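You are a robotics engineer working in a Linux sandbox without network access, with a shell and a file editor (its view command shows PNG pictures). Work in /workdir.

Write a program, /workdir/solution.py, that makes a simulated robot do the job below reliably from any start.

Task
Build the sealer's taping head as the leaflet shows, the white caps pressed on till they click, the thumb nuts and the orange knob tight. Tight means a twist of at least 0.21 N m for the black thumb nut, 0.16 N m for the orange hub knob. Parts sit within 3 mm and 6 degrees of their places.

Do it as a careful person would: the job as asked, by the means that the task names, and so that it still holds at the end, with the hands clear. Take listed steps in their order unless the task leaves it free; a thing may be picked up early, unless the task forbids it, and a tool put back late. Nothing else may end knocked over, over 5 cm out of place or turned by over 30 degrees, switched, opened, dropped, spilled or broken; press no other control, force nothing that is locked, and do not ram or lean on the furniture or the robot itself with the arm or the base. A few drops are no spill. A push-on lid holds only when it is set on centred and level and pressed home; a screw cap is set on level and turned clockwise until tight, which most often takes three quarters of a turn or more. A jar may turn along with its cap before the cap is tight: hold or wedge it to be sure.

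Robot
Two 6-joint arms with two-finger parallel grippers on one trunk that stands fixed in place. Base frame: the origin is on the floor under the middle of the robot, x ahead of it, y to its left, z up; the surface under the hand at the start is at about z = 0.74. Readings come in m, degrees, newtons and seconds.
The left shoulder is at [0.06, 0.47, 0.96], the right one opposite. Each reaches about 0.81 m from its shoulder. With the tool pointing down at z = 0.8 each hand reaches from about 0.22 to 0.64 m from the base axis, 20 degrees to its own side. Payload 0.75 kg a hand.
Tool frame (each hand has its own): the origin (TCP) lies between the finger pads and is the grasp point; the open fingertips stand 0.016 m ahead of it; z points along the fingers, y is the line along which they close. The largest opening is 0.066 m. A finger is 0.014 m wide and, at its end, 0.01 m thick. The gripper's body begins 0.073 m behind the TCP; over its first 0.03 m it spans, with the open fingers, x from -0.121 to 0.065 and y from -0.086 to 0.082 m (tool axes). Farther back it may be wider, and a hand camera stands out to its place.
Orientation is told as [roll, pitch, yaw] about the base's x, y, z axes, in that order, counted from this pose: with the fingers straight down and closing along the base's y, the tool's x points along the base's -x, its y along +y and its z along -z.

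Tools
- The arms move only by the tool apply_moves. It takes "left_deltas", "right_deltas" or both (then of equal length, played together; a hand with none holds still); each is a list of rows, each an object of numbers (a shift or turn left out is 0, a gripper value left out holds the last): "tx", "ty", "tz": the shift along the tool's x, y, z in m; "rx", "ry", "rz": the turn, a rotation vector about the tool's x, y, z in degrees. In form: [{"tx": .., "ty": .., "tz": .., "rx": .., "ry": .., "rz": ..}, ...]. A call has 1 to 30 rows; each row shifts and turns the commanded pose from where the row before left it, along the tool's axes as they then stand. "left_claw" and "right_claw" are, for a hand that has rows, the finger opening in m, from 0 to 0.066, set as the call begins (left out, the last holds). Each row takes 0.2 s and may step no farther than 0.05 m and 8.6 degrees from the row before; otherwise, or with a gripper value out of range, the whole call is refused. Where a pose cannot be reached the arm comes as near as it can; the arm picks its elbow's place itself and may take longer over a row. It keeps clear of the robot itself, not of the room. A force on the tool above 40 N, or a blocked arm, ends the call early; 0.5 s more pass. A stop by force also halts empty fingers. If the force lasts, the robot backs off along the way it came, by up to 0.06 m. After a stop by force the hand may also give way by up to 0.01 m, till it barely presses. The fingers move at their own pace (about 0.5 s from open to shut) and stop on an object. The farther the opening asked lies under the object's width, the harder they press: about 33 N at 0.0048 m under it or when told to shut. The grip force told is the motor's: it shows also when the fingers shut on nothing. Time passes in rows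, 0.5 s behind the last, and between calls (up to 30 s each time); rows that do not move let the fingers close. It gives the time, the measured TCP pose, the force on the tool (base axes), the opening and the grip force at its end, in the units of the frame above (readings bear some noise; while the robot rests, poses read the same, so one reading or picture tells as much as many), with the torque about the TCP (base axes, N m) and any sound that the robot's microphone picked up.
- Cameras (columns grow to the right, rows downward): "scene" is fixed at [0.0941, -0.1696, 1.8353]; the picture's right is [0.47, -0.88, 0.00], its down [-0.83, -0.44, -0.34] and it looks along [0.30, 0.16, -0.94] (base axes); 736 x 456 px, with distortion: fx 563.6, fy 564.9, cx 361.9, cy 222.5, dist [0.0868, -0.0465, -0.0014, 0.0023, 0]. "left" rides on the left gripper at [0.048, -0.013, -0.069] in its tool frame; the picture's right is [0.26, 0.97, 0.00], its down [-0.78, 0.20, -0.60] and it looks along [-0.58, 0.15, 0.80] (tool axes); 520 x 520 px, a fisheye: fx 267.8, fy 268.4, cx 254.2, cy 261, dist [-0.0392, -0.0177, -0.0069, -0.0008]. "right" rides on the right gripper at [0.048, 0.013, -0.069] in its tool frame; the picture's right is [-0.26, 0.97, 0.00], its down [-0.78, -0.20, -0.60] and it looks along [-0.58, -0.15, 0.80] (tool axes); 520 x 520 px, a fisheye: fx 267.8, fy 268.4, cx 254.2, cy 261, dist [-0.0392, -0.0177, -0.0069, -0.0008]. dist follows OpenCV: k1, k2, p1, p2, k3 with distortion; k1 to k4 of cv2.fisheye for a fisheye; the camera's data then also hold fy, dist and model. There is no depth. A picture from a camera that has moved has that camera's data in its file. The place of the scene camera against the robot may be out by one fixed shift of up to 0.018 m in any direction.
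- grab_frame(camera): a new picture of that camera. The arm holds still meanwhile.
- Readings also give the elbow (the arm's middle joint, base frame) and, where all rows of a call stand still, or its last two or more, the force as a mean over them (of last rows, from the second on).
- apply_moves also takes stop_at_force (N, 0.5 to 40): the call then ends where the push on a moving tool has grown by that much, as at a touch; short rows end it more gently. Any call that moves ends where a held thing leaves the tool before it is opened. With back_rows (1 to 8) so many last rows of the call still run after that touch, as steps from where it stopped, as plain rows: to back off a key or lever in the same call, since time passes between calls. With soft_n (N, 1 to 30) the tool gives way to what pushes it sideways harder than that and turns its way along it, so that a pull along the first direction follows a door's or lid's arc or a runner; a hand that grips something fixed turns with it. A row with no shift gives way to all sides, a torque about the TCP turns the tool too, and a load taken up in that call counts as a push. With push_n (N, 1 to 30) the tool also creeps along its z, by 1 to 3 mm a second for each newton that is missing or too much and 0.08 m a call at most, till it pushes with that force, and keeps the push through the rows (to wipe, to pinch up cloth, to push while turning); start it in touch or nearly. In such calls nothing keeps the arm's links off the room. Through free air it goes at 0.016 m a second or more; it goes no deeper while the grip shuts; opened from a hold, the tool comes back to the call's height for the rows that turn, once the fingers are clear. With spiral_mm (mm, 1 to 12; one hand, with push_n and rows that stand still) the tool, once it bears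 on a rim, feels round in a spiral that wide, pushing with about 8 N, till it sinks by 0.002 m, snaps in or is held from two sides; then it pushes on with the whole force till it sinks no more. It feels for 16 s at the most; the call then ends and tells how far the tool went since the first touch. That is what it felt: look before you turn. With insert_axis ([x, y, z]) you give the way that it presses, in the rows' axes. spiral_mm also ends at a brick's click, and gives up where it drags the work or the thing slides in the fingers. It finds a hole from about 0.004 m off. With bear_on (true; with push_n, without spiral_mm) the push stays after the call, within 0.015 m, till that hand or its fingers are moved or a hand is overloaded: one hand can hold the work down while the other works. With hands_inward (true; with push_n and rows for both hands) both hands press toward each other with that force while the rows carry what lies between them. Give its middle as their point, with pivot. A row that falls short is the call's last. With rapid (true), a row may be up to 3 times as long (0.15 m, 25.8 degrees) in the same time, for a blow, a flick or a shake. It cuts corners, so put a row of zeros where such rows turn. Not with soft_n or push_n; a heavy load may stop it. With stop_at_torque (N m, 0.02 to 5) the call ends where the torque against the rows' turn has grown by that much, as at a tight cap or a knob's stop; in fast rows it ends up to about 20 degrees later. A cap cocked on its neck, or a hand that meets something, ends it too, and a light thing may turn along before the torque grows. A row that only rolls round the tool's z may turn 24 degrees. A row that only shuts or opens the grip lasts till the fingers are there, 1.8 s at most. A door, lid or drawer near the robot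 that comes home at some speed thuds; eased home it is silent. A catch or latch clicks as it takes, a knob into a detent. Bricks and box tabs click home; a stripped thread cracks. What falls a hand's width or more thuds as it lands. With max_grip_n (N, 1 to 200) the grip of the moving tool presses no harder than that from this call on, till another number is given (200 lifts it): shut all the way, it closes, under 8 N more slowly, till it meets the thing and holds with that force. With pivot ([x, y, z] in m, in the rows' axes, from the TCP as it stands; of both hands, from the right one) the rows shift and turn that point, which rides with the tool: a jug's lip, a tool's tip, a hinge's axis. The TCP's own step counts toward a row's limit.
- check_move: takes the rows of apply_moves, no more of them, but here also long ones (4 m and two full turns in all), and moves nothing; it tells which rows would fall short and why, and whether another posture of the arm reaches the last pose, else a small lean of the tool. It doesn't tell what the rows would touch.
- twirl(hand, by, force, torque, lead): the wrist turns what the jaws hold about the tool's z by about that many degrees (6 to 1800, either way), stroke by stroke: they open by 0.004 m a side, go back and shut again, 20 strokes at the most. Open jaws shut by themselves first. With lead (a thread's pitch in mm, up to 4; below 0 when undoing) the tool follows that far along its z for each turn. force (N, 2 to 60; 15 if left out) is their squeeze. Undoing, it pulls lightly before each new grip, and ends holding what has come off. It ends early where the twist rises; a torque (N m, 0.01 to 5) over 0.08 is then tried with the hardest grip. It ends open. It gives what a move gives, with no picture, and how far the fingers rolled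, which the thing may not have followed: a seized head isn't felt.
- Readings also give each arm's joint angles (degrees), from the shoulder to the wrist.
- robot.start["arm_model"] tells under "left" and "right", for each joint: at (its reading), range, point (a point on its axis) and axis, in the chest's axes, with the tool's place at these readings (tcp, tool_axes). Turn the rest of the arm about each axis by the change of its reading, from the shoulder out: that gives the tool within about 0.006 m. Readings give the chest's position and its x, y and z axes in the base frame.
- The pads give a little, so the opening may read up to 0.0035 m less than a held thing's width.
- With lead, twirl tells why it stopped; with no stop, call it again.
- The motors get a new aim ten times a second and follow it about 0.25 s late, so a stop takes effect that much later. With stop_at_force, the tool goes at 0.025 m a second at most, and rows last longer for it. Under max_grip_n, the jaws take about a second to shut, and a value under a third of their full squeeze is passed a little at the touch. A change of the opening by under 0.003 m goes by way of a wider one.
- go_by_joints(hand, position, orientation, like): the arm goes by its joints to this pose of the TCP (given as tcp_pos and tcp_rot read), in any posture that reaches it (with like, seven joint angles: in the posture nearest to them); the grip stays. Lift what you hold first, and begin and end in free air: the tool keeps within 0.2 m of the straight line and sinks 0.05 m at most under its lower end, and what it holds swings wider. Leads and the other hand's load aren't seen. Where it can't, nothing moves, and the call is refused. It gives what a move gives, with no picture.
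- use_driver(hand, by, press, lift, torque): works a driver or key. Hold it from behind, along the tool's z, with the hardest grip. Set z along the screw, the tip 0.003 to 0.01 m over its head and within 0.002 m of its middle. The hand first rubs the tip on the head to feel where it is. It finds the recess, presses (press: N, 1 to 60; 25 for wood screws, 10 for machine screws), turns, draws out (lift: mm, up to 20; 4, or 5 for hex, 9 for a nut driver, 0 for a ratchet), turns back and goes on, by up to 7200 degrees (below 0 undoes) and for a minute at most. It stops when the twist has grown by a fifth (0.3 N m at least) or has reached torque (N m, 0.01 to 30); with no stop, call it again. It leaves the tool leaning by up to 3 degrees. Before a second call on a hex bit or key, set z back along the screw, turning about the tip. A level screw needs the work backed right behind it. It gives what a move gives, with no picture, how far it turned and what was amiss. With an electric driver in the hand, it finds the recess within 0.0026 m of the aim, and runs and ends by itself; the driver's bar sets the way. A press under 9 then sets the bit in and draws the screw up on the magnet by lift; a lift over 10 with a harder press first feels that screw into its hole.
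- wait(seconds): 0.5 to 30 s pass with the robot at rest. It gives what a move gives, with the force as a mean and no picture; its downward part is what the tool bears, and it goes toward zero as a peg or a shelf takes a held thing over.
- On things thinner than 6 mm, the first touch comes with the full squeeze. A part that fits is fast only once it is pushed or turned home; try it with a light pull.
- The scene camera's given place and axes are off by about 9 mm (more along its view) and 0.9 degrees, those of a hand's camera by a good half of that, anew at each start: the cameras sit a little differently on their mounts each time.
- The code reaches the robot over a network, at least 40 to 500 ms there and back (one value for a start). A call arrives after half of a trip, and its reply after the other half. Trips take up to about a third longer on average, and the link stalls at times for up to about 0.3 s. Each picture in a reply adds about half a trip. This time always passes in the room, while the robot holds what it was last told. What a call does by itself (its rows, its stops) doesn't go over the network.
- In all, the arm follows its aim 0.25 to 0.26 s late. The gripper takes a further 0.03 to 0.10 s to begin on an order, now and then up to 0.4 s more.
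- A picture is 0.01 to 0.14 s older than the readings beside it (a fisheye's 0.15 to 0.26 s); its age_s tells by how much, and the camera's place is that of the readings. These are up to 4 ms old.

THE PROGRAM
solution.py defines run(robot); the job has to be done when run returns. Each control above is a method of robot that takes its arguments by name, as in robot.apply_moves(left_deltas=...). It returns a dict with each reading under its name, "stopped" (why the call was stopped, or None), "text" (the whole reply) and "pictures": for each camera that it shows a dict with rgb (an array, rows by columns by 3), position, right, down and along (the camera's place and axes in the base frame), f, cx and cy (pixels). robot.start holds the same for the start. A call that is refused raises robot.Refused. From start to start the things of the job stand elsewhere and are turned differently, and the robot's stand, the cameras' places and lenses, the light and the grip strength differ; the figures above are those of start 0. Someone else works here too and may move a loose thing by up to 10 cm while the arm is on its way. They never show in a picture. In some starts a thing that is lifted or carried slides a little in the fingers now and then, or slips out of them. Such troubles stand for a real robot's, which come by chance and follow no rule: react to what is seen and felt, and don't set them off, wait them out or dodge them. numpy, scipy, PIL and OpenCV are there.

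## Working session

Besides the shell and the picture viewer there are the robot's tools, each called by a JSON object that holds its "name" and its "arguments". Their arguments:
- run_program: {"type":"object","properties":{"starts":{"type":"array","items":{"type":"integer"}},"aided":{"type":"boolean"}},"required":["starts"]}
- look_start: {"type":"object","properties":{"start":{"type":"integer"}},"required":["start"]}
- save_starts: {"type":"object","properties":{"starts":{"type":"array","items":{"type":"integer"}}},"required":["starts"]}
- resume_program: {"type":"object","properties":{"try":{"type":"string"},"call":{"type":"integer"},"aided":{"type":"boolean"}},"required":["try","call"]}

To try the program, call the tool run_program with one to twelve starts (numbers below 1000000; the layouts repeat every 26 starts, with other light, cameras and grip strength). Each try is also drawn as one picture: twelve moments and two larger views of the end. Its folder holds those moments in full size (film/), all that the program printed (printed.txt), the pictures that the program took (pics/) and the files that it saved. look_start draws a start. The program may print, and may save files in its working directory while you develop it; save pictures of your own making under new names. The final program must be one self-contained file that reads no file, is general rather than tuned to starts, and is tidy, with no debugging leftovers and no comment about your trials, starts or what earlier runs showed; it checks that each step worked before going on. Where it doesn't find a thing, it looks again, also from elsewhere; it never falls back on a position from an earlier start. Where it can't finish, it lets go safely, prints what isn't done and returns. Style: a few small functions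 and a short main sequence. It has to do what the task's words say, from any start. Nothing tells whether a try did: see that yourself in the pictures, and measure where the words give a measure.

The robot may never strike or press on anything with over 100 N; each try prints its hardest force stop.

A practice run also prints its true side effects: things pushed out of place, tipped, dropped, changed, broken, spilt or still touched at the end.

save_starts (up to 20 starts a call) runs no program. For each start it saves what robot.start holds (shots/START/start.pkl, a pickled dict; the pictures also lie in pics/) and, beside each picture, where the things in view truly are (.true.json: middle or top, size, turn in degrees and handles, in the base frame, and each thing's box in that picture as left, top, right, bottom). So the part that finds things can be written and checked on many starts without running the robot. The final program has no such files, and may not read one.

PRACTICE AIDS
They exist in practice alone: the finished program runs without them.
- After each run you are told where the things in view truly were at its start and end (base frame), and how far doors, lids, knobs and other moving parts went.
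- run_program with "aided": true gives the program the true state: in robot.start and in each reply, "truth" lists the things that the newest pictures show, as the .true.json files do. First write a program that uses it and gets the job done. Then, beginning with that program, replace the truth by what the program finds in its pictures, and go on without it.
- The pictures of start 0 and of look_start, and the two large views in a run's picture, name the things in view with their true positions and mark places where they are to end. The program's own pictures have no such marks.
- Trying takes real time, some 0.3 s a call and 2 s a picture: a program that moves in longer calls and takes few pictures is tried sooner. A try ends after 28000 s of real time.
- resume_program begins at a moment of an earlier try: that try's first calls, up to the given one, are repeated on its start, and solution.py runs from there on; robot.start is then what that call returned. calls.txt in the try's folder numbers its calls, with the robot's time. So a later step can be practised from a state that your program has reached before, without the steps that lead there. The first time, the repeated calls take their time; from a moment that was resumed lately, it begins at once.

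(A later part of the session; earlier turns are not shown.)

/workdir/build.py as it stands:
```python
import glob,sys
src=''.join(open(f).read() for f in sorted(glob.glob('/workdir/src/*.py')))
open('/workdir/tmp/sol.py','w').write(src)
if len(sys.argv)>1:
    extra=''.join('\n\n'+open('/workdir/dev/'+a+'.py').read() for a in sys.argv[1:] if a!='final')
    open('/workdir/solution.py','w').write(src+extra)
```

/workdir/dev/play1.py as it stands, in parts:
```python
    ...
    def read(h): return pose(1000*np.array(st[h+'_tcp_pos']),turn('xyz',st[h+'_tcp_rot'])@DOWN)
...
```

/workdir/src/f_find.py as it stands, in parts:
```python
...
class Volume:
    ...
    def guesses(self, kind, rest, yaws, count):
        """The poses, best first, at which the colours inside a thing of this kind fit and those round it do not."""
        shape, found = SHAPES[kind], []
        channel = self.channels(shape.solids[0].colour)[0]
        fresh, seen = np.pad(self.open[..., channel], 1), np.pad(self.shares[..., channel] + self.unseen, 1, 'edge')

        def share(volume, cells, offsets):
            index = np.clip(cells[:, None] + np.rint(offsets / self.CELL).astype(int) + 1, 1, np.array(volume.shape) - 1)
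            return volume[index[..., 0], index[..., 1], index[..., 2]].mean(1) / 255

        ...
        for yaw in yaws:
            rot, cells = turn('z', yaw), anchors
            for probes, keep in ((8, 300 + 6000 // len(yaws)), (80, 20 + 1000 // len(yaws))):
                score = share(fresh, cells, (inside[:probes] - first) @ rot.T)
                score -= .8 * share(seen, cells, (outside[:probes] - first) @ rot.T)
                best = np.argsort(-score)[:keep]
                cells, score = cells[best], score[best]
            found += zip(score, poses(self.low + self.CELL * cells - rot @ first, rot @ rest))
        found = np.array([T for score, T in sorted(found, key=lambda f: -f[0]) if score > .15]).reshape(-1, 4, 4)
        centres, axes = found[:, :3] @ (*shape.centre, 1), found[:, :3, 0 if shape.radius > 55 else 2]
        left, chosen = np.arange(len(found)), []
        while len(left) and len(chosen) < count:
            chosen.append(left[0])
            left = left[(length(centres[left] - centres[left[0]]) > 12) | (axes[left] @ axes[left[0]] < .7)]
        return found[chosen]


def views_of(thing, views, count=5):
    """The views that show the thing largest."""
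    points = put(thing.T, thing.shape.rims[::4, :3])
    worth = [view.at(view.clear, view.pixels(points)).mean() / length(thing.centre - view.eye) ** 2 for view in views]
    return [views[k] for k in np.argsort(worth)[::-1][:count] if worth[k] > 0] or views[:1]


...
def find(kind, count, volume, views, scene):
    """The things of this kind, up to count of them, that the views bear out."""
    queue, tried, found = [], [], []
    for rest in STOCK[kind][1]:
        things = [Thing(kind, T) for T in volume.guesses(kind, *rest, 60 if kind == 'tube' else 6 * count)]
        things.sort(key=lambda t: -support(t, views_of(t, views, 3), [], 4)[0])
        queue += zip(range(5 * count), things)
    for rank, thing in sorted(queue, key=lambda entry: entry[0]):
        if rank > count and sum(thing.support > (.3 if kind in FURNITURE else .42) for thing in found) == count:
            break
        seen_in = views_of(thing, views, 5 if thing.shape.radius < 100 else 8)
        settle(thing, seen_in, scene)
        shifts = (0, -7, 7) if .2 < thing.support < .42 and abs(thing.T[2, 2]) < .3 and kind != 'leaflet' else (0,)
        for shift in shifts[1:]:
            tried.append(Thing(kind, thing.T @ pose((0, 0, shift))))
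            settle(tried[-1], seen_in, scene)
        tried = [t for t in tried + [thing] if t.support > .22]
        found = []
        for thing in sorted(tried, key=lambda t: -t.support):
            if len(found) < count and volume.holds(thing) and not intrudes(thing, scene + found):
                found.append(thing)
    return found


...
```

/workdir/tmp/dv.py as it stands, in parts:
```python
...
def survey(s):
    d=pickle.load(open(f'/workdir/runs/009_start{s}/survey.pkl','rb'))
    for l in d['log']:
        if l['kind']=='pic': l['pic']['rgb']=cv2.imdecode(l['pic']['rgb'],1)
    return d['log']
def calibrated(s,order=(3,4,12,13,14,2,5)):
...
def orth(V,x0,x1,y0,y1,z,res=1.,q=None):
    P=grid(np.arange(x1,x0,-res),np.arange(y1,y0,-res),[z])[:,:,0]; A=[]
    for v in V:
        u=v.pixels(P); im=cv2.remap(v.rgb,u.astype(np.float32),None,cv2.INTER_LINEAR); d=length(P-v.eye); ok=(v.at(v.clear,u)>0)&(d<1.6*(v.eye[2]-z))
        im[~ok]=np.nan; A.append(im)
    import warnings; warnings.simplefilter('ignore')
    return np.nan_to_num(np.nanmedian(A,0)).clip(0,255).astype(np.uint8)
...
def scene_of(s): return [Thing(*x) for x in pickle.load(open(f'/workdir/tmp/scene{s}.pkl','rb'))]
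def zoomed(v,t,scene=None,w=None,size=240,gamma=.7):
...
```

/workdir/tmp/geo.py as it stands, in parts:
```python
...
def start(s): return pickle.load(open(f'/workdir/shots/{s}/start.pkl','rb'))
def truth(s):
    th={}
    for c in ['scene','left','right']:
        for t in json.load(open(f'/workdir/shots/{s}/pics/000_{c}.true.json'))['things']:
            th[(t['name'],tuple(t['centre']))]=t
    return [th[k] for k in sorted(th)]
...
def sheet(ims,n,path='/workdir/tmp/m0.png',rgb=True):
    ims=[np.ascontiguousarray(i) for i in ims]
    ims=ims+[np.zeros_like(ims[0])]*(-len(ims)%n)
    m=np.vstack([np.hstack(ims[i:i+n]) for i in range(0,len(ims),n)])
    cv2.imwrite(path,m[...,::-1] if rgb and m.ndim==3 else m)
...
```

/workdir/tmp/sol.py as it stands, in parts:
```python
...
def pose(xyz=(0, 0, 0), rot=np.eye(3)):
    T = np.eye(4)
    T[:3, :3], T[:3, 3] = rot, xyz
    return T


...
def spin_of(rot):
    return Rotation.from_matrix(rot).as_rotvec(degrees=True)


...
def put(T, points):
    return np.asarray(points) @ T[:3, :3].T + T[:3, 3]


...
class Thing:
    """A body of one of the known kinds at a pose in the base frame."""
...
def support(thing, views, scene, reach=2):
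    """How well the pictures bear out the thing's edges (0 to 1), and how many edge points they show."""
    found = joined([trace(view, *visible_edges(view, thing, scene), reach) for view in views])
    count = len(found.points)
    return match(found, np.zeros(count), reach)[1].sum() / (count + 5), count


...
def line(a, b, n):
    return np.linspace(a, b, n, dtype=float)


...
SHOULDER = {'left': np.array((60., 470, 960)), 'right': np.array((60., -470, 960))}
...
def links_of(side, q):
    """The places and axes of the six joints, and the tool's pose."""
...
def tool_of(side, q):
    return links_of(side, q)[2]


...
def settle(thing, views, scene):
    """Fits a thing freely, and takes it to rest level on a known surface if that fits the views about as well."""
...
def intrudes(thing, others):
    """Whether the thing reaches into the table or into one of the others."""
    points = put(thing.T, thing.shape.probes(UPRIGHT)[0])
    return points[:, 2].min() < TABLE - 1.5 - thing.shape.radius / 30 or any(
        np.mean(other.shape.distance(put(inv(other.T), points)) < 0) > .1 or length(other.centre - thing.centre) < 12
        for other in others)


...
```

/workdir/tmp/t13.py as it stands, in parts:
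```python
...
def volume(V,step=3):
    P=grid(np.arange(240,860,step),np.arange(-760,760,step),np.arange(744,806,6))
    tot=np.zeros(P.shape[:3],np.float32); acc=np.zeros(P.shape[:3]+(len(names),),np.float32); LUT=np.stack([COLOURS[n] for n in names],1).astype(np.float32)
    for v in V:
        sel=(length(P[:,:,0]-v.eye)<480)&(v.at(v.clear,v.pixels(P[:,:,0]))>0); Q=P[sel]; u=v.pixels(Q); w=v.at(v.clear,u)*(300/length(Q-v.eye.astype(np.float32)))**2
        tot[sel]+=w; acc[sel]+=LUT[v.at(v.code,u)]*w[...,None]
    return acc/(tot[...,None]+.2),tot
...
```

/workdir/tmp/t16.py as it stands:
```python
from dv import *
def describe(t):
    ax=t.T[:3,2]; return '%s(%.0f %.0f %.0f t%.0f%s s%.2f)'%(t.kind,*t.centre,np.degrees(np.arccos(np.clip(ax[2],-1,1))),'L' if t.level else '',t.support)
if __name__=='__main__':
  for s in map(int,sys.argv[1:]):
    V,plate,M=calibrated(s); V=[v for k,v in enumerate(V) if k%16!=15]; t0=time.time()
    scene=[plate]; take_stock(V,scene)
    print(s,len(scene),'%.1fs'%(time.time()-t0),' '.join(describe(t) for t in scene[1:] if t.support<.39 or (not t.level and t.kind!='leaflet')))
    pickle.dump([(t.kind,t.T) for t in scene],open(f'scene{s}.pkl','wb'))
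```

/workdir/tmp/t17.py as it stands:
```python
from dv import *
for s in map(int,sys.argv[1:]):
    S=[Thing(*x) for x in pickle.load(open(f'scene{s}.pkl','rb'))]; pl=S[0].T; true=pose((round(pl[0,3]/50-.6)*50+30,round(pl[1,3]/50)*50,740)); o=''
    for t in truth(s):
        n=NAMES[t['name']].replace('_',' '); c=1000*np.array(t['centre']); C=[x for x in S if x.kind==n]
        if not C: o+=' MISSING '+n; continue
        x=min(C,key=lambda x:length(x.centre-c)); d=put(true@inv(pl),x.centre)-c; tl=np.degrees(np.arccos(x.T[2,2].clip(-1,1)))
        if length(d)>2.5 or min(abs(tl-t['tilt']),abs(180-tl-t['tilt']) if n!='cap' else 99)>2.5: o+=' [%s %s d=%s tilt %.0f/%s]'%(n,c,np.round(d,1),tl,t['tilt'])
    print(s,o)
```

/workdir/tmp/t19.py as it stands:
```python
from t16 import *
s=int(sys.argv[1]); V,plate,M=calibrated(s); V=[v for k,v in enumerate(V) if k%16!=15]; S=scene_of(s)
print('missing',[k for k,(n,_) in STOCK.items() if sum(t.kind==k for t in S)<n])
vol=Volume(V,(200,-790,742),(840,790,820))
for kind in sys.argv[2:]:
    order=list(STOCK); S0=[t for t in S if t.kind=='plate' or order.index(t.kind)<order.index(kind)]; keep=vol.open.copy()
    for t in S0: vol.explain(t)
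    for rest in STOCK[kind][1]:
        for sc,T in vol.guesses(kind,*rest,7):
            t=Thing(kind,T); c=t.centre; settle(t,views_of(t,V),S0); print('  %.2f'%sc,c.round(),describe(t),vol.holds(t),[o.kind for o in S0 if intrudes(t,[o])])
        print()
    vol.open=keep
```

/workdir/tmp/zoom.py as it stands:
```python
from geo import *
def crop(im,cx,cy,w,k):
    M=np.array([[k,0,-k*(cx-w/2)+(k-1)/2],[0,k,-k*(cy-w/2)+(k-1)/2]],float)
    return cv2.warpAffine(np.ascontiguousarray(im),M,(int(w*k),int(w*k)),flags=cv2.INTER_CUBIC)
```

{"name": "run_program", "arguments": {"starts": [0,1]}}

```text
start 0: the program ran to its end; ended at 202 s after 154 calls; force stops 0; side effects: none; picture: runs/010_start0/film.png
truly, at the start (base frame, m): black swing arm middle [0.431, 0.262, 0.773], turned -6.0 degrees; red rubber roller middle [0.364, -0.282, 0.775], turned -178.0 degrees; blue swing arm middle [0.608, 0.241, 0.773], turned -1.0 degrees; black rubber roller middle [0.463, -0.461, 0.765], turned 17.0 degrees; link bar middle [0.476, 0.342, 0.76], turned -4.0 degrees; white guide roller middle [0.419, -0.364, 0.777], turned 73.0 degrees; knurled brass roller middle [0.734, -0.269, 0.767], turned -71.0 degrees; white guide roller middle [0.463, -0.315, 0.777], turned 57.0 degrees; spacer tube middle [0.364, -0.15, 0.77], turned 67.0 degrees; spacer tube middle [0.346, -0.101, 0.77], turned -9.0 degrees; spacer tube middle [0.495, -0.258, 0.78], turned -76.0 degrees; yellow cover plate middle [0.521, 0.487, 0.773], turned 11.0 degrees; tape hub middle [0.603, -0.056, 0.773], turned -168.0 degrees; small tape roll middle [0.56, 0.132, 0.764], turned 76.0 degrees; axle cap middle [0.604, 0.026, 0.747], turned -153.0 degrees; axle cap middle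 [0.657, -0.151, 0.747], turned 122.0 degrees
truly, at the end (base frame, m): black swing arm middle [0.431, 0.262, 0.773], turned -6.0 degrees; red rubber roller middle [0.364, -0.282, 0.775], turned -178.0 degrees; blue swing arm middle [0.608, 0.242, 0.773], turned -1.0 degrees; black rubber roller middle [0.463, -0.461, 0.765], turned 17.0 degrees; link bar middle [0.476, 0.342, 0.76], turned -4.0 degrees; white guide roller middle [0.419, -0.364, 0.777], turned 73.0 degrees; knurled brass roller middle [0.734, -0.269, 0.767], turned -71.0 degrees; white guide roller middle [0.463, -0.315, 0.777], turned 57.0 degrees; spacer tube middle [0.364, -0.15, 0.77], turned 67.0 degrees; spacer tube middle [0.346, -0.101, 0.77], turned -9.0 degrees; spacer tube middle [0.495, -0.258, 0.78], turned -76.0 degrees; yellow cover plate middle [0.521, 0.487, 0.773], turned 11.0 degrees; tape hub middle [0.603, -0.056, 0.773], turned -168.0 degrees; small tape roll middle [0.561, 0.132, 0.764], turned 75.0 degrees; axle cap middle [0.604, 0.026, 0.747], turned -153.0 degrees; axle cap middle [0.657, -0.151, 0.747], turned 122.0 degrees
time: 202.1
left_tcp_pos: [0.5368, 0.2241, 0.814]
left_tcp_rot: [4.1, -24.1, -23.0]
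left_force: [2.8, -2.1, -4.5]
left_mean force: [0.53, -0.67, -5.6]
left_torque: [0.13, 0.24, 0.06]
left_finger_gap: 0.0661
left_finger_force: 0.1
left_joint angles: [29.8, 33.9, 0.0, 92.9, -13.6, 30.5, 18.0]
left_elbow: [0.2488, 0.3591, 1.1752]
right_tcp_pos: [0.5902, -0.299, 0.8356]
right_tcp_rot: [0.2, -21.1, 8.7]
right_force: [-12.5, -5.4, 0.6]
right_mean force: [-12.34, -4.74, 0.83]
right_torque: [0.15, -0.21, 0.02]
right_finger_gap: 0.0661
right_finger_force: 0.0
right_joint angles: [19.1, 35.9, 0.0, 83.3, -5.4, 40.1, 13.9]
right_elbow: [0.2736, -0.3994, 1.1688]
left joints allow a turn about the tool's z of: [190.0, -150.0]
right joints allow a turn about the tool's z of: [160.0, -190.0]
chest position: [-0.0001, -0.0001, 0.9599]
chest axes: [[1.0, 0.0, 0.0], [0.0, 1.0, 0.0], [0.0, 0.0, 1.0]]

start 1: the program ran to its end; ended at 191 s after 154 calls; force stops 0; side effects: none; picture: runs/010_start1/film.png
truly, at the start (base frame, m): black swing arm middle [0.317, 0.085, 0.773], turned 69.0 degrees; red rubber roller middle [0.424, -0.219, 0.775], turned -76.0 degrees; blue swing arm middle [0.552, 0.272, 0.773], turned 31.0 degrees; black rubber roller middle [0.334, -0.46, 0.765], turned 30.0 degrees; link bar middle [0.524, 0.366, 0.76], turned 4.0 degrees; white guide roller middle [0.324, -0.078, 0.767], turned -21.0 degrees; knurled brass roller middle [0.339, -0.258, 0.777], turned 44.0 degrees; white guide roller middle [0.502, -0.415, 0.767], turned -41.0 degrees; spacer tube middle [0.564, -0.303, 0.78], turned -170.0 degrees; spacer tube middle [0.656, -0.105, 0.77], turned 70.0 degrees; spacer tube middle [0.423, -0.294, 0.78], turned 139.0 degrees; yellow cover plate middle [0.54, 0.505, 0.773], turned 16.0 degrees; tape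 hub middle [0.563, -0.077, 0.773], turned -152.0 degrees; small tape roll middle [0.544, 0.135, 0.764], turned -109.0 degrees; axle cap middle [0.445, -0.361, 0.757], turned 102.0 degrees; axle cap middle [0.607, -0.177, 0.757], turned -15.0 degrees
truly, at the end (base frame, m): black swing arm middle [0.317, 0.085, 0.773], turned 69.0 degrees; red rubber roller middle [0.424, -0.219, 0.775], turned -76.0 degrees; blue swing arm middle [0.552, 0.272, 0.773], turned 31.0 degrees; black rubber roller middle [0.334, -0.46, 0.765], turned 30.0 degrees; link bar middle [0.524, 0.366, 0.76], turned 4.0 degrees; white guide roller middle [0.324, -0.078, 0.767], turned -21.0 degrees; knurled brass roller middle [0.339, -0.258, 0.777], turned 44.0 degrees; white guide roller middle [0.502, -0.415, 0.767], turned -41.0 degrees; spacer tube middle [0.564, -0.303, 0.78], turned -170.0 degrees; spacer tube middle [0.656, -0.105, 0.77], turned 70.0 degrees; spacer tube middle [0.423, -0.294, 0.78], turned 139.0 degrees; yellow cover plate middle [0.54, 0.505, 0.773], turned 16.0 degrees; tape hub middle [0.563, -0.077, 0.773], turned -152.0 degrees; small tape roll middle [0.545, 0.135, 0.764], turned -109.0 degrees; axle cap middle [0.445, -0.361, 0.757], turned 102.0 degrees; axle cap middle [0.607, -0.177, 0.757], turned -15.0 degrees
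time: 190.8
left_tcp_pos: [0.5369, 0.2241, 0.8146]
left_tcp_rot: [4.2, -24.3, -22.9]
left_force: [3.4, -1.2, -5.3]
left_mean force: [0.75, -1.06, -5.07]
left_torque: [0.11, 0.24, 0.08]
left_finger_gap: 0.066
left_finger_force: 0.0
left_joint angles: [29.9, 33.8, 0.0, 93.0, -13.9, 30.3, 18.4]
left_elbow: [0.2456, 0.3615, 1.176]
right_tcp_pos: [0.5909, -0.3007, 0.8363]
right_tcp_rot: [0.3, -21.3, 8.3]
right_force: [-9.7, -3.5, 1.7]
right_mean force: [-10.69, -3.76, 1.4]
right_torque: [-0.07, -0.04, 0.02]
right_finger_gap: 0.0662
right_finger_force: 0.0
right_joint angles: [18.9, 35.8, 0.0, 83.4, -5.4, 39.9, 14.0]
right_elbow: [0.2734, -0.3991, 1.1701]
left joints allow a turn about the tool's z of: [190.0, -150.0]
right joints allow a turn about the tool's z of: [160.0, -190.0]
chest position: [0.0, 0.0, 0.9599]
chest axes: [[1.0, 0.0, 0.0], [0.0, 1.0, 0.0], [0.0, 0.0, 1.0]]
```

```bash
cd /workdir/tmp; cat > p1.py <<'EOF'
import pickle,numpy as np,cv2
W,H=260,150
im=np.full((H*6,W*4+W*2,3),255,np.uint8)
L=pickle.load(open('../runs/010_start0/play.pkl','rb')); L1=pickle.load(open('../runs/010_start1/play.pkl','rb'))
np.set_printoptions(precision=2,suppress=True,linewidth=200)
for LL,col in((L,(255,0,0)),(L1,(0,0,255))):
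  far=[k for k,l in enumerate(LL) if l['tag']=='far']
  for p,k0 in enumerate(far):
    for h in(0,1):
      S=LL[k0:k0+46]; c=np.array([l['cmd'][h] for l in S]); q=np.array([l['q'][h] for l in S]); lag=q-c
      for j in range(6):
        x0,y0=(p*2+h)*390,j*H; sc=(100,22,45,80,70,100)[j]
        cv2.rectangle(im,(x0,y0),(x0+390,y0+H),(0,0,0)); cv2.line(im,(x0,y0+H//2+(40 if j==1 else 0)),(x0+390,y0+H//2+(40 if j==1 else 0)),(200,200,200))
        pts=np.c_[x0+10+np.arange(46)*8,y0+H//2+(40 if j==1 else 0)-lag[:,j]*sc].astype(np.int32); cv2.polylines(im,[pts],False,col); [cv2.circle(im,tuple(map(int,u)),2,col,-1) for u in pts]
        cv2.putText(im,'%.2f..%.2f'%(lag[1:,j].min(),lag[1:,j].max()),(x0+5+(0 if col[0] else 150),y0+14),0,.45,col)
cv2.imwrite('m0.png',im)
EOF
rm -f m0.png; python3 p1.py
```

```text
(no output)
```

View /workdir/tmp/m0.png

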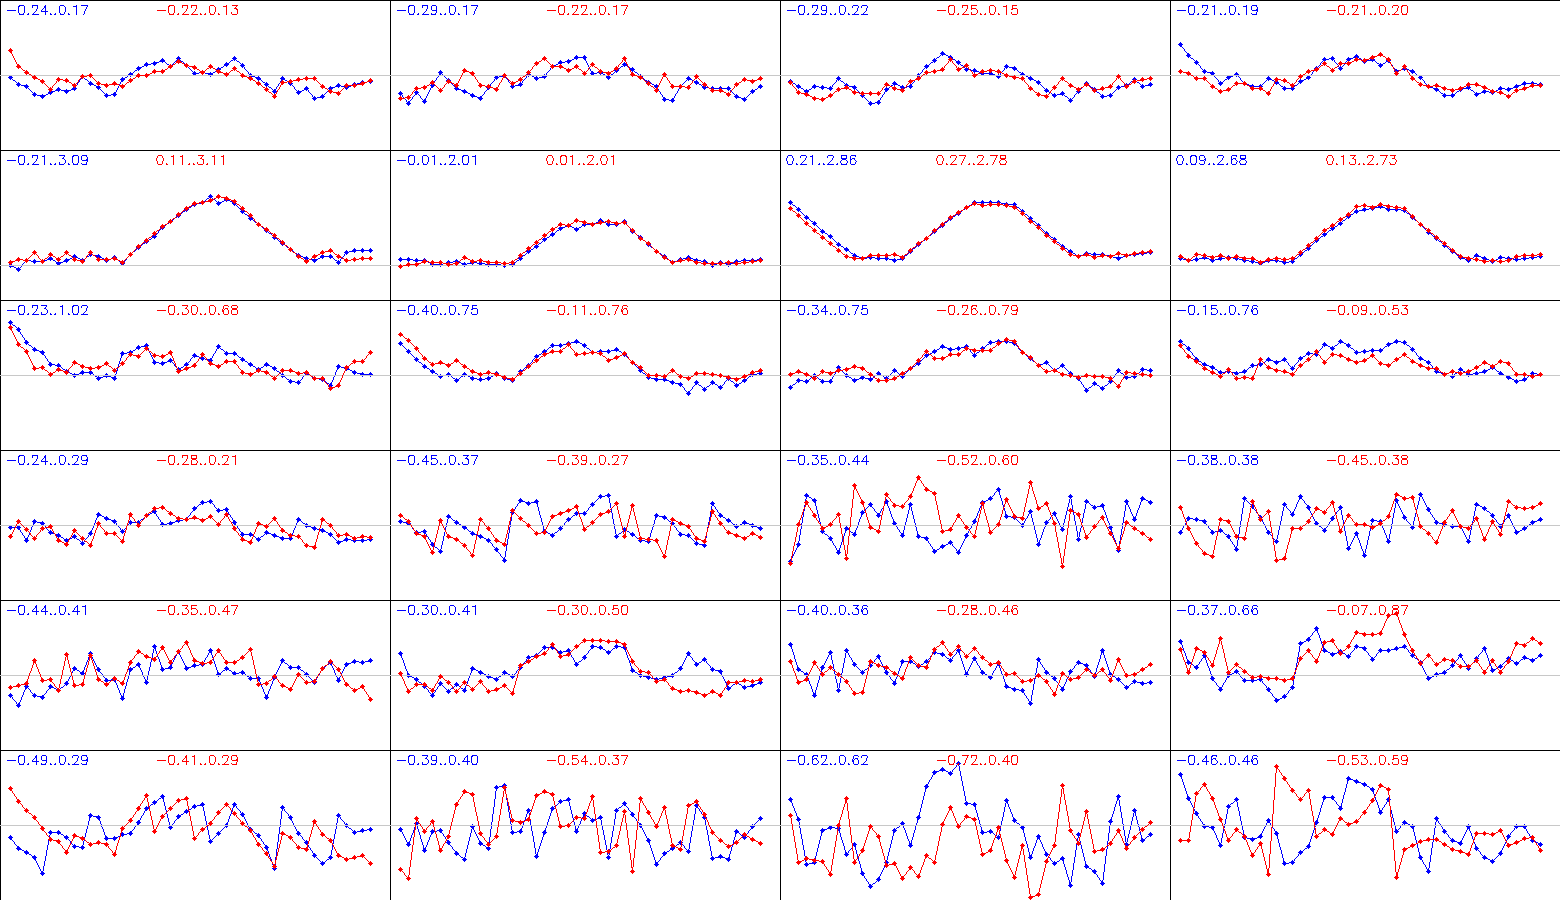

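```bash
cd /workdir/tmp; cat > p2.py <<'EOF'
from dv import *
L=pickle.load(open('../runs/010_start0/play.pkl','rb'))
far=[k for k,l in enumerate(L) if l['tag']=='far']
for k0,h in((far[0],0),(far[1],0)):
    hn=('left','right')[h]
    for l0,l in zip(L[k0+6:k0+15]+L[k0+38:k0+49],L[k0+7:k0+16]+L[k0+39:k0+50]):
        C=tool_of(hn,l['cmd'][h]); T=l['T'][h]
        print(l['tag'],'%.1f'%l['t'],'dq',l['q'][h]-l0['q'][h],'err',(T-C)[:3,3],spin_of(T[:3,:3]@C[:3,:3].T),'ang',(np.array(l['ang'][h])-l0['ang'][h])[[0,1,3,4,5,6]])
    print()
EOF
python3 p2.py
```

```text
step 17.4 dq [0.03 0.43 0.01 0.02 0.2  0.05] err [-1.39 -1.68 -2.36] [-0.04  0.24 -0.01] ang [ 0.   0.4  0.1 -0.1  0.2  0. ]
step 18.7 dq [0.09 0.47 0.05 0.12 0.32 0.01] err [-1.55 -1.01 -3.34] [0.17 0.44 0.11] ang [-0.1  0.5  0.   0.   0.3  0. ]
step 19.9 dq [ 0.18  0.11  0.23 -0.01  0.02  0.1 ] err [-0.98 -0.46 -2.03] [-0.01  0.34  0.25] ang [-0.1  0.1  0.3 -0.1  0.  -0.1]
step 21.2 dq [-0.01  0.57  0.15  0.21  0.39  0.41] err [-2.2   0.18 -4.34] [ 0.41  0.73 -0.16] ang [ 0.   0.7  0.  -0.2  0.4 -0.5]
step 22.4 dq [ 0.03  0.21  0.02  0.32 -0.13  0.09] err [-0.69 -0.29 -2.96] [ 0.32  0.23 -0.22] ang [ 0.   0.1  0.1 -0.3 -0.1  0. ]
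step 23.7 dq [-0.02  0.12  0.22  0.03 -0.05 -0.11] err [-0.86 -1.27 -1.7 ] [ 0.14  0.03 -0.09] ang [0.  0.2 0.1 0.  0.  0. ]
step 24.9 dq [0.07 0.45 0.07 0.04 0.12 0.1 ] err [-0.82 -1.37 -2.66] [ 0.16  0.12 -0.07] ang [-0.1  0.4  0.   0.   0.2  0. ]
step 26.2 dq [ 0.2   0.03  0.71 -0.04 -0.17  0.14] err [-1.35  0.13 -3.03] [0.08 0.21 0.06] ang [-0.2  0.1  0.8  0.  -0.2 -0.1]
step 27.4 dq [-0.01  0.09 -0.12  0.03  0.31 -0.09] err [-2.52  2.03 -6.46] [0.66 0.82 0.08] ang [0.  0.  0.  0.  0.2 0. ]
step 57.5 dq [0.08 0.49 0.13 0.06 0.3  0.02] err [-1.59 -1.49 -3.16] [0.22 0.33 0.18] ang [-0.1  0.5  0.  -0.1  0.4  0. ]
step 58.8 dq [0.14 0.29 0.01 0.02 0.19 0.16] err [-1.06 -1.27 -2.4 ] [0.14 0.33 0.21] ang [-0.1  0.2  0.2  0.   0.  -0.1]
step 60.0 dq [ 0.09  0.02  0.58 -0.01 -0.16  0.52] err [-1.62 -0.87 -1.96] [-0.04  0.32 -0.15] ang [-0.1  0.   0.6  0.  -0.2 -0.5]
step 61.3 dq [0.04 0.77 0.1  0.12 0.33 0.  ] err [-2.65 -0.17 -5.73] [ 0.38  0.81 -0.08] ang [ 0.   0.8  0.  -0.1  0.4  0. ]
wait 64.0 dq [ 0.02  0.06 -0.1  -0.01  0.04 -0.07] err [-2.35 -0.17 -5.83] [0.38 0.81 0.02] ang [-0.1  0.1 -0.1  0.   0.   0. ]
wait 66.6 dq [ 0.02  0.04 -0.03  0.   -0.01  0.02] err [-2.15 -0.07 -6.03] [0.38 0.81 0.02] ang [0.  0.1 0.  0.  0.1 0. ]
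wait 69.3 dq [ 0.01 -0.   -0.02  0.    0.02  0.01] err [-2.05  0.03 -5.93] [0.38 0.81 0.02] ang [ 0.   0.  -0.1  0.   0.   0. ]
jump 70.4 dq [ 0.62  3.99  1.86 -0.91 -1.62 -0.97] err [-1.34 -1.18 -2.51] [ 0.3   0.16 -0.3 ] ang [-0.6  4.   1.9  0.9 -1.6  0.9]
s1 71.4 dq [-0.01  0.1   0.08  0.02 -0.04  0.  ] err [-1.74 -0.88 -3.71] [ 0.39  0.26 -0.32] ang [ 0.   0.   0.2  0.  -0.1  0. ]
back 72.8 dq [-0.37 -1.85 -0.99  0.9   1.1   0.8 ] err [ -5.95   5.53 -30.23] [1.97 2.91 0.42] ang [ 0.4 -1.8 -1.1 -0.9  1.1 -0.7]
jump 74.0 dq [-0.69 -3.97 -2.02 -1.04 -1.29 -0.89] err [ -3.86   6.67 -30.95] [2.29 2.95 0.01] ang [ 0.7 -3.9 -2.   1.  -1.2  0.8]

step 116.5 dq [-0.01  0.05 -0.03  0.39  0.67 -0.16] err [-2.18  0.32 -7.33] [0.37 0.93 0.24] ang [ 0.   0.   0.1 -0.2  0.6  0. ]
step 117.8 dq [ 0.04  0.04  0.05 -0.   -0.1   0.2 ] err [-1.07 -0.88 -3.83] [0.06 0.48 0.14] ang [-0.1  0.   0.1 -0.2 -0.2  0. ]
step 119.0 dq [-0.02  0.16  0.21  0.36 -0.01 -0.19] err [-1.02 -1.38 -2.56] [0.02 0.24 0.14] ang [ 0.   0.2  0.1 -0.2  0.   0.1]
step 120.3 dq [-0.02  0.33  0.1   0.19  0.21 -0.03] err [-1.35 -1.8  -2.7 ] [0.1  0.29 0.14] ang [ 0.   0.4  0.1 -0.1  0.3 -0.1]
step 121.5 dq [ 0.07  0.29  0.29 -0.06  0.22  0.17] err [-2.45 -1.24 -3.67] [0.17 0.54 0.19] ang [ 0.   0.3  0.2 -0.1  0.3  0.1]
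step 122.8 dq [ 0.19  0.3   0.04  0.25 -0.13  0.28] err [-0.62 -0.68 -2.55] [0.18 0.17 0.03] ang [-0.2  0.2  0.1 -0.1 -0.2 -0.6]
step 124.0 dq [ 0.12  0.2   0.32 -0.2  -0.07  0.42] err [-0.97 -0.44 -2.45] [ 0.07  0.18 -0.07] ang [-0.1  0.2  0.3  0.1  0.  -0.2]
step 125.3 dq [ 0.02  0.37  0.02 -0.06  0.42  0.16] err [-1.48 -0.61 -2.87] [ 0.15  0.43 -0.02] ang [-0.1  0.4  0.1 -0.1  0.3 -0.1]
step 126.5 dq [-0.05  0.02  0.02  0.31 -0.1  -0.32] err [-2.47  0.86 -6.85] [ 0.58  0.72 -0.03] ang [ 0.   0.   0.   0.  -0.1  0. ]
step 156.5 dq [-0.01  0.33  0.03  0.11  0.48 -0.02] err [-0.75 -1.14 -3.37] [0.21 0.42 0.24] ang [ 0.   0.4  0.1 -0.2  0.4  0. ]
step 157.7 dq [ 0.06  0.17  0.31 -0.2  -0.25  0.71] err [-0.82 -1.88 -2.65] [ 0.1   0.21 -0.22] ang [-0.1  0.1  0.3  0.4 -0.1 -0.9]
step 159.0 dq [ 0.14  0.24  0.4  -0.2   0.03  0.35] err [-1.77 -1.04 -3.55] [ 0.06  0.4  -0.22] ang [-0.1  0.3  0.3  0.1  0.  -0.2]
step 160.2 dq [ 0.08  0.42 -0.01  0.69 -0.02 -0.38] err [-0.18 -0.61 -3.37] [ 0.2   0.08 -0.13] ang [-0.1  0.4  0.  -0.5  0.   0.1]
wait 162.9 dq [ 0.06  0.05  0.02 -0.23  0.09  0.34] err [-0.58 -0.11 -4.17] [ 0.28  0.27 -0.23] ang [ 0.   0.1  0.1 -0.1  0.   0. ]
wait 165.5 dq [-0.07  0.02  0.16  0.26 -0.03 -0.3 ] err [-1.38  0.09 -5.17] [ 0.4   0.32 -0.19] ang [0.  0.  0.1 0.  0.  0.1]
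wait 168.2 dq [ 0.02  0.09 -0.01 -0.05  0.02  0.06] err [-1.48  0.29 -5.97] [ 0.44  0.42 -0.19] ang [0.  0.1 0.  0.  0.  0. ]
jump 169.6 dq [ 0.53  4.38  1.84 -0.95  1.   -1.73] err [-0.76 -2.06 -2.33] [ 0.1  -0.06 -0.13] ang [-0.6  4.4  1.9  1.   1.   1.6]
s1 170.4 dq [ 0.05  0.07  0.03 -0.06 -0.01  0.09] err [-0.96 -1.56 -3.13] [ 0.13  0.04 -0.13] ang [0.  0.1 0.  0.  0.  0. ]
back 171.9 dq [-0.63 -2.31 -1.39  0.67 -0.48  1.42] err [-10.18   4.49 -29.67] [1.71 3.25 0.25] ang [ 0.7 -2.3 -1.5 -0.7 -0.4 -1.4]
jump 172.9 dq [ 0.54  1.92  1.07  1.09  1.04 -1.63] err [ 0.9  -4.16 -1.5 ] [-0.03 -0.07 -0.04] ang [-0.6  1.9  1.2 -1.1  1.   1.6]
```

```bash
cd /workdir
cd tmp; cat > p3.py <<'EOF'
from dv import *
import glob
print([(j['range'],j['at']) for j in start(0)['arm_model']['left']['joints']] if 'joints' in start(0)['arm_model']['left'] else start(0)['arm_model']['left'].keys())
D=[]
for f in glob.glob('../runs/009_start*/survey.pkl'):
    for l in pickle.load(open(f,'rb'))['log']:
        if l['kind']=='move' and l['still']==3: D.append((l['hand'],l['q']-l['q0'],l['qm'],l['qm']-l['q']))
for s in(0,1):
    L=pickle.load(open(f'../runs/010_start{s}/play.pkl','rb'))
    for a,b in zip(L,L[1:]):
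        if b['tag']=='back':
            for h in(0,1): D.append((('left','right')[h],(b['cmd'][h]-a['cmd'][h])*1.3,b['q'][h],b['q'][h]-b['cmd'][h]))
X=[];
for h,d,q,lag in D:
    P,A,T=links_of(h,q); r=lambda p: (p-SHOULDER[h])[:2]@(np.cos(np.radians(q[0])),np.sin(np.radians(q[0])))
    X.append((1,r(P[2])/100,r(P[3])/100,r(T[:3,3])/100))
X=np.array(X); dq=np.array([d[1] for d in D]); lag=np.array([d[3] for d in D])
for j in range(6):
    for way in(1,-1):
        k=way*dq[:,j]>(4.5 if j==1 else 2)
        for cols in([0],[0,2],[0,2,3],[0,1,2,3]) if j in(1,2) else ([0],):
            c=np.linalg.lstsq(X[k][:,cols],lag[k,j],rcond=None)[0]; print(j,way,k.sum(),c,'%.2f'%(lag[k,j]-X[k][:,cols]@c).std())
for s in (13,17,5):
    print([(t['name'],t['centre'],t['tilt']) for t in truth(s) if 'cap' in t['name'] or 'tube' in t['name']])
EOF
python3 p3.py
```

```text
dict_keys(['at', 'range', 'point', 'axis', 'slides', 'tcp', 'tool_axes'])
0 1 168 [-0.16] 0.16
0 -1 168 [0.14] 0.16
1 1 204 [0.25] 0.29
1 1 204 [-0.71  0.21] 0.22
1 1 204 [-0.72  0.22 -0.01] 0.22
1 1 204 [-0.74 -0.01  0.23 -0.01] 0.22
1 -1 176 [2.14] 0.62
1 -1 176 [-0.13  0.56] 0.26
1 -1 176 [-0.23  0.25  0.32] 0.23
1 -1 176 [ 1.21  0.52 -0.02  0.08] 0.22
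2 1 206 [-0.13] 0.37
2 1 206 [-0.07 -0.01] 0.37
2 1 206 [-0.05  0.06 -0.07] 0.37
2 1 206 [-0.6  -0.25  0.22 -0.02] 0.37
2 -1 232 [0.74] 0.41
2 -1 232 [ 0.93 -0.04] 0.40
2 -1 232 [ 0.88  0.05 -0.08] 0.40
2 -1 232 [ 0.47 -0.16  0.18 -0.06] 0.40
3 1 108 [-0.21] 0.25
3 -1 108 [0.22] 0.22
4 1 122 [-0.12] 0.30
4 -1 170 [0.36] 0.28
5 1 182 [-0.22] 0.24
5 -1 182 [0.21] 0.27
[('axle cap', [0.311, -0.075, 0.747], 0), ('axle cap', [0.485, -0.372, 0.757], 0), ('spacer tube', [0.284, -0.41, 0.77], 0), ('spacer tube', [0.422, -0.354, 0.78], 0), ('spacer tube', [0.727, -0.388, 0.77], 0)]
[('axle cap', [0.408, -0.433, 0.757], 0), ('axle cap', [0.436, -0.554, 0.747], 0), ('spacer tube', [0.386, -0.383, 0.78], 0), ('spacer tube', [0.387, -0.21, 0.782], 0), ('spacer tube', [0.755, -0.431, 0.77], 0)]
[('axle cap', [0.313, 0.013, 0.747], 0), ('axle cap', [0.367, -0.247, 0.747], 180), ('spacer tube', [0.318, -0.417, 0.78], 0), ('spacer tube', [0.398, -0.458, 0.78], 0), ('spacer tube', [0.515, -0.567, 0.77], 0)]
```

```bash
cd /workdir; python3 - <<'EOF'
import re
s=open('src/f_find.py').read()
s=s.replace('''        """The poses, best first, at which the colours inside a thing of this kind fit and those round it do not."""''','''        """Scores and poses at which the colours inside a thing of this kind fit and those round it do not."""''')
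s=s.replace('''        found = np.array([T for score, T in sorted(found, key=lambda f: -f[0]) if score > .15]).reshape(-1, 4, 4)
        centres, axes = found[:, :3] @ (*shape.centre, 1), found[:, :3, 0 if shape.radius > 55 else 2]
''','''        found = sorted((f for f in found if f[0] > .15), key=lambda f: -f[0])
        places = np.array([T for _, T in found]).reshape(-1, 4, 4)
        centres, axes = places[:, :3] @ (*shape.centre, 1), places[:, :3, 0 if shape.radius > 55 else 2]
''')
s=s.replace("        return found[chosen]\n","        return [found[k] for k in chosen]\n")
s=s.replace('''        things = [Thing(kind, T) for T in volume.guesses(kind, *rest, 60 if kind == 'tube' else 6 * count)]
        things.sort(key=lambda t: -support(t, views_of(t, views, 3), [], 4)[0])
        queue += zip(range(5 * count), things)
''','''        things = [(score, Thing(kind, T)) for score, T in volume.guesses(kind, *rest, 60 if kind == 'tube' else 6 * count)]
        by_edges = sorted(things, key=lambda entry: -support(entry[1], views_of(entry[1], views, 3), [], 4)[0])
        things = dict.fromkeys(thing for pair in zip(things, by_edges) for _, thing in pair)
        queue += zip(range(8 * count), things)
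''')
s=s.replace("if rank > count and sum(","if rank > 2 * count and sum(")
open('src/f_find.py','w').write(s)
EOF
python3 build.py; cd tmp; python3 -c "
from geo import *
m=start(0)['arm_model']['left']; print(m['range'],m['at'])"; (python3 t16.py 5 6 13 14 16 17 > a.txt &  python3 t16.py 18 19 20 21 22 24 > b.txt; wait); cat a.txt b.txt; python3 t17.py 5 6 13 14 16 17 18 19 20 21 22 24
```

```text
[[-175.0, 175.0], [-104.0, 70.0], [0.0, 0.0], [2.0, 178.0], [-175.0, 175.0], [-105.0, 126.0], [-175.0, 175.0]] [40.49, 7.08, 0.0, 80.32, 0.03, 93.29, 40.39]
5 23 22.7s board(481 -376 754 t0L s0.34) hub(541 -189 773 t0L s0.38) tube(554 344 752 t90 s0.46)
6 24 30.5s black roller(440 -218 769 t108 s0.50) nut(502 -195 754 t90L s0.31)
13 23 36.7s board(481 -375 754 t0L s0.36) cover(528 435 770 t12 s0.61) hub(578 -172 773 t0L s0.36) knob(407 -263 753 t22 s0.52) nut(495 -201 747 t17 s0.26) cap(284 -409 773 t75 s0.26)
14 24 23.5s board(430 -325 754 t0L s0.38) cover(601 473 773 t8 s0.62) hub(505 -126 773 t0L s0.38)
16 24 27.0s board(421 -322 754 t0L s0.36) cover(404 497 770 t7 s0.56) hub(555 -92 773 t0L s0.38) nut(563 -449 753 t90L s0.37)
17 24 22.7s board(480 -375 753 t0L s0.32) cover(623 426 771 t8 s0.58) link(532 283 761 t0L s0.39) knob(476 -381 766 t180L s0.27)
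18 24 23.1s board(481 -375 754 t0L s0.36) hub(571 -165 772 t0L s0.36)
19 24 29.2s board(479 -375 754 t0L s0.32) rack(458 301 748 t0L s0.23) tube(330 -508 748 t90L s0.38) tube(468 -507 747 t90L s0.32)
20 24 26.3s board(431 -326 754 t0L s0.37) hub(572 -143 773 t0L s0.38) cap(253 -185 746 t0L s0.38)
21 23 24.8s board(479 -376 754 t0L s0.36) hub(543 -163 773 t0L s0.38)
22 24 26.3s board(481 -275 754 t0L s0.36) cover(351 539 770 t10 s0.53) hub(565 -84 773 t0L s0.39) link(385 353 761 t0L s0.38) black roller(444 -150 770 t13 s0.68) knob(471 -302 760 t0L s0.34)
24 24 23.2s board(481 -375 754 t0L s0.35) cover(441 423 772 t7 s0.56) black arm(361 63 772 t0L s0.35) red roller(663 -453 771 t16 s0.70) knob(493 -207 755 t38 s0.44) nut(590 -264 750 t11 s0.48)
5  [tube [ 515. -567.  770.] d=[-117.1  109.1    9.7] tilt 0/0]
6 
13  [cap [ 485. -372.  757.] d=[-201.9  -36.8   15.8] tilt 75/0] [tube [ 284. -410.  770.] d=[137.8  55.8   9.9] tilt 0/0]
14 
16 
17 
18 
19 
20 
21 
22 
24 
```

```bash
cd /workdir/tmp; sed -i 's/for o in S0 if intrudes(t,\[o\])\])/for o in S0 if intrudes(t,[o])][:2])/; s/vol.guesses(kind,\*rest,7)/vol.guesses(kind,*rest,4)/' t19.py; python3 t19.py 13 cap; python3 t19.py 17 knob; python3 t19.py 21; python3 - <<'EOF'
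from t16 import *
ims=[]
for s,k,p in((5,'tube',(515,-567,740)),(13,'cap',(485,-372,750)),(17,'knob',(476,-381,750))):
    V,plate,M=calibrated(s); S=scene_of(s); t=Thing(k,pose(p)); vs=views_of(t,V); settle(t,vs,S[:2]); print(describe(t),intrudes(t,S[:2]),intrudes(t,[]))
    ims+=[zoomed(v,t,S[:2],size=200) for v in (vs*5)[:5]]
t=[t for t in scene_of(5) if t.kind=='tube' and t.T[1,3]>0][0]; V,plate,M=calibrated(5); ims+=[zoomed(v,t,[],size=200) for v in views_of(t,V)]
sheet(ims,5)
EOF
```

```text
missing ['tube']
  0.83 [ 484. -373.  761.] cap(485 -372 756 t0L s0.53) 1 ['board']
  0.76 [310. -76. 746.] cap(311 -75 746 t0L s0.49) 1 []
  0.51 [ 283. -409.  761.] cap(284 -409 762 t0L s0.24) 1 []
  0.49 [310. -73. 761.] cap(311 -75 746 t0L s0.49) 1 []

  0.84 [ 484. -373.  761.] cap(485 -372 756 t180L s0.45) 1 ['board']
  0.75 [310. -76. 746.] cap(311 -75 746 t180L s0.40) 1 []
  0.48 [ 283. -409.  761.] cap(284 -409 762 t180L s0.21) 1 []
  0.48 [ 487. -373.  746.] cap(485 -372 756 t180L s0.45) 1 ['board']

  0.80 [ 484. -373.  759.] cap(485 -372 757 t75 s0.39) 1 ['board']
  0.80 [312. -76. 750.] cap(310 -75 749 t90L s0.22) 1 []
  0.80 [ 486. -373.  759.] cap(485 -372 757 t105 s0.34) 1 ['board']
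  0.79 [310. -76. 750.] cap(311 -75 749 t78 s0.30) 1 []

missing []
  0.65 [ 476. -381.  760.] knob(476 -381 760 t0L s0.47) 1 ['board']
  0.52 [ 478. -380.  748.] knob(475 -381 760 t0L s0.41) 1 ['board']
  0.34 [ 479. -391.  766.] knob(476 -381 760 t0L s0.47) 1 ['board']
  0.33 [ 486. -389.  748.] knob(476 -381 760 t0L s0.46) 1 ['board']

  0.66 [ 477. -381.  766.] knob(476 -381 766 t180L s0.27) 1 []
  0.38 [ 480. -381.  748.] knob(476 -381 766 t180L s0.26) 1 []
  0.36 [ 474. -391.  760.] knob(476 -381 766 t180L s0.27) 1 []
  0.34 [ 486. -385.  760.] knob(476 -381 766 t180L s0.27) 1 []

  0.49 [ 469. -383.  758.] knob(469 -382 764 t86 s0.12) 1 []
  0.48 [ 482. -386.  758.] knob(481 -383 758 t67 s0.20) 1 ['board']
  0.48 [ 477. -371.  758.] knob(475 -374 757 t67 s0.16) 1 ['board']
  0.48 [ 486. -378.  758.] knob(479 -378 759 t63 s0.21) 1 ['board']

missing ['rack']
tube(516 -568 770 t0L s0.44) False False
cap(485 -372 756 t0L s0.53) True False
knob(476 -381 760 t0L s0.47) True False
```

View /workdir/tmp/m0.png

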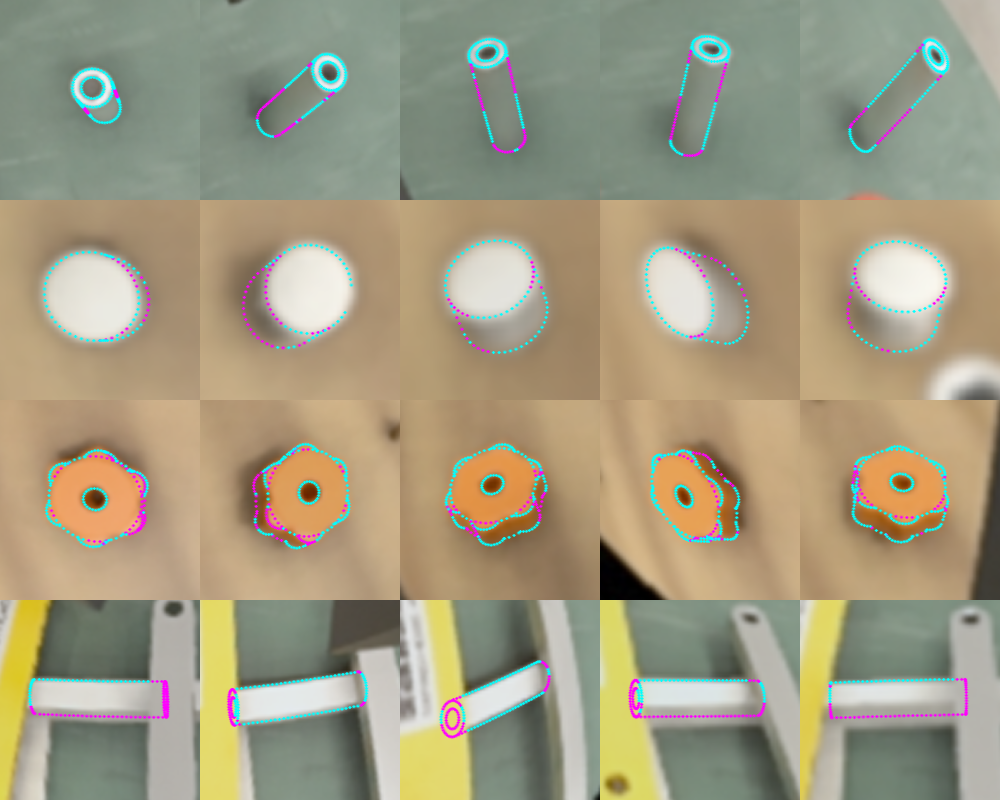

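```bash
cd /workdir/tmp; python3 t19.py 21 rack; python3 t19.py 19 rack;  python3 - <<'EOF'
from t16 import *
ims=[];im2=[]
for s in (5,19,21,13):
    V,plate,M=calibrated(s); S=scene_of(s); 
    im=orth(V,300,700,230,630,756,1.33).copy()
    for t in S:
        if t.kind=='rack':
            for p in put(t.T,t.shape.rims[:,:3]): im[int((700-p[0])/1.33)%300,int((630-p[1])/1.33)%300]=(255,0,0)
    ims.append(im)
    im=orth(V,280,680,-560,-160,767,1.33).copy()
    for t in S:
        if t.kind=='board':
            for p in put(t.T,t.shape.rims[t.shape.rims[:,2]>20][::3,:3]): im[int((680-p[0])/1.33)%300,int((-160-p[1])/1.33)%300]=(255,0,0)
    im2.append(im)
sheet(ims+im2,4)
EOF
```

```text
missing ['rack']

missing []
  0.20 [454. 312. 747.] rack(450 325 748 t0L s0.28) 1 []
  0.17 [ 405. -487.  747.] rack(404 -487 743 t1 s0.09) 1 ['plate', 'board']
  0.16 [498. 413. 747.] rack(495 428 746 t1 s0.12) 1 []
  0.16 [460. 416. 747.] rack(464 421 744 t2 s0.11) 1 []
```

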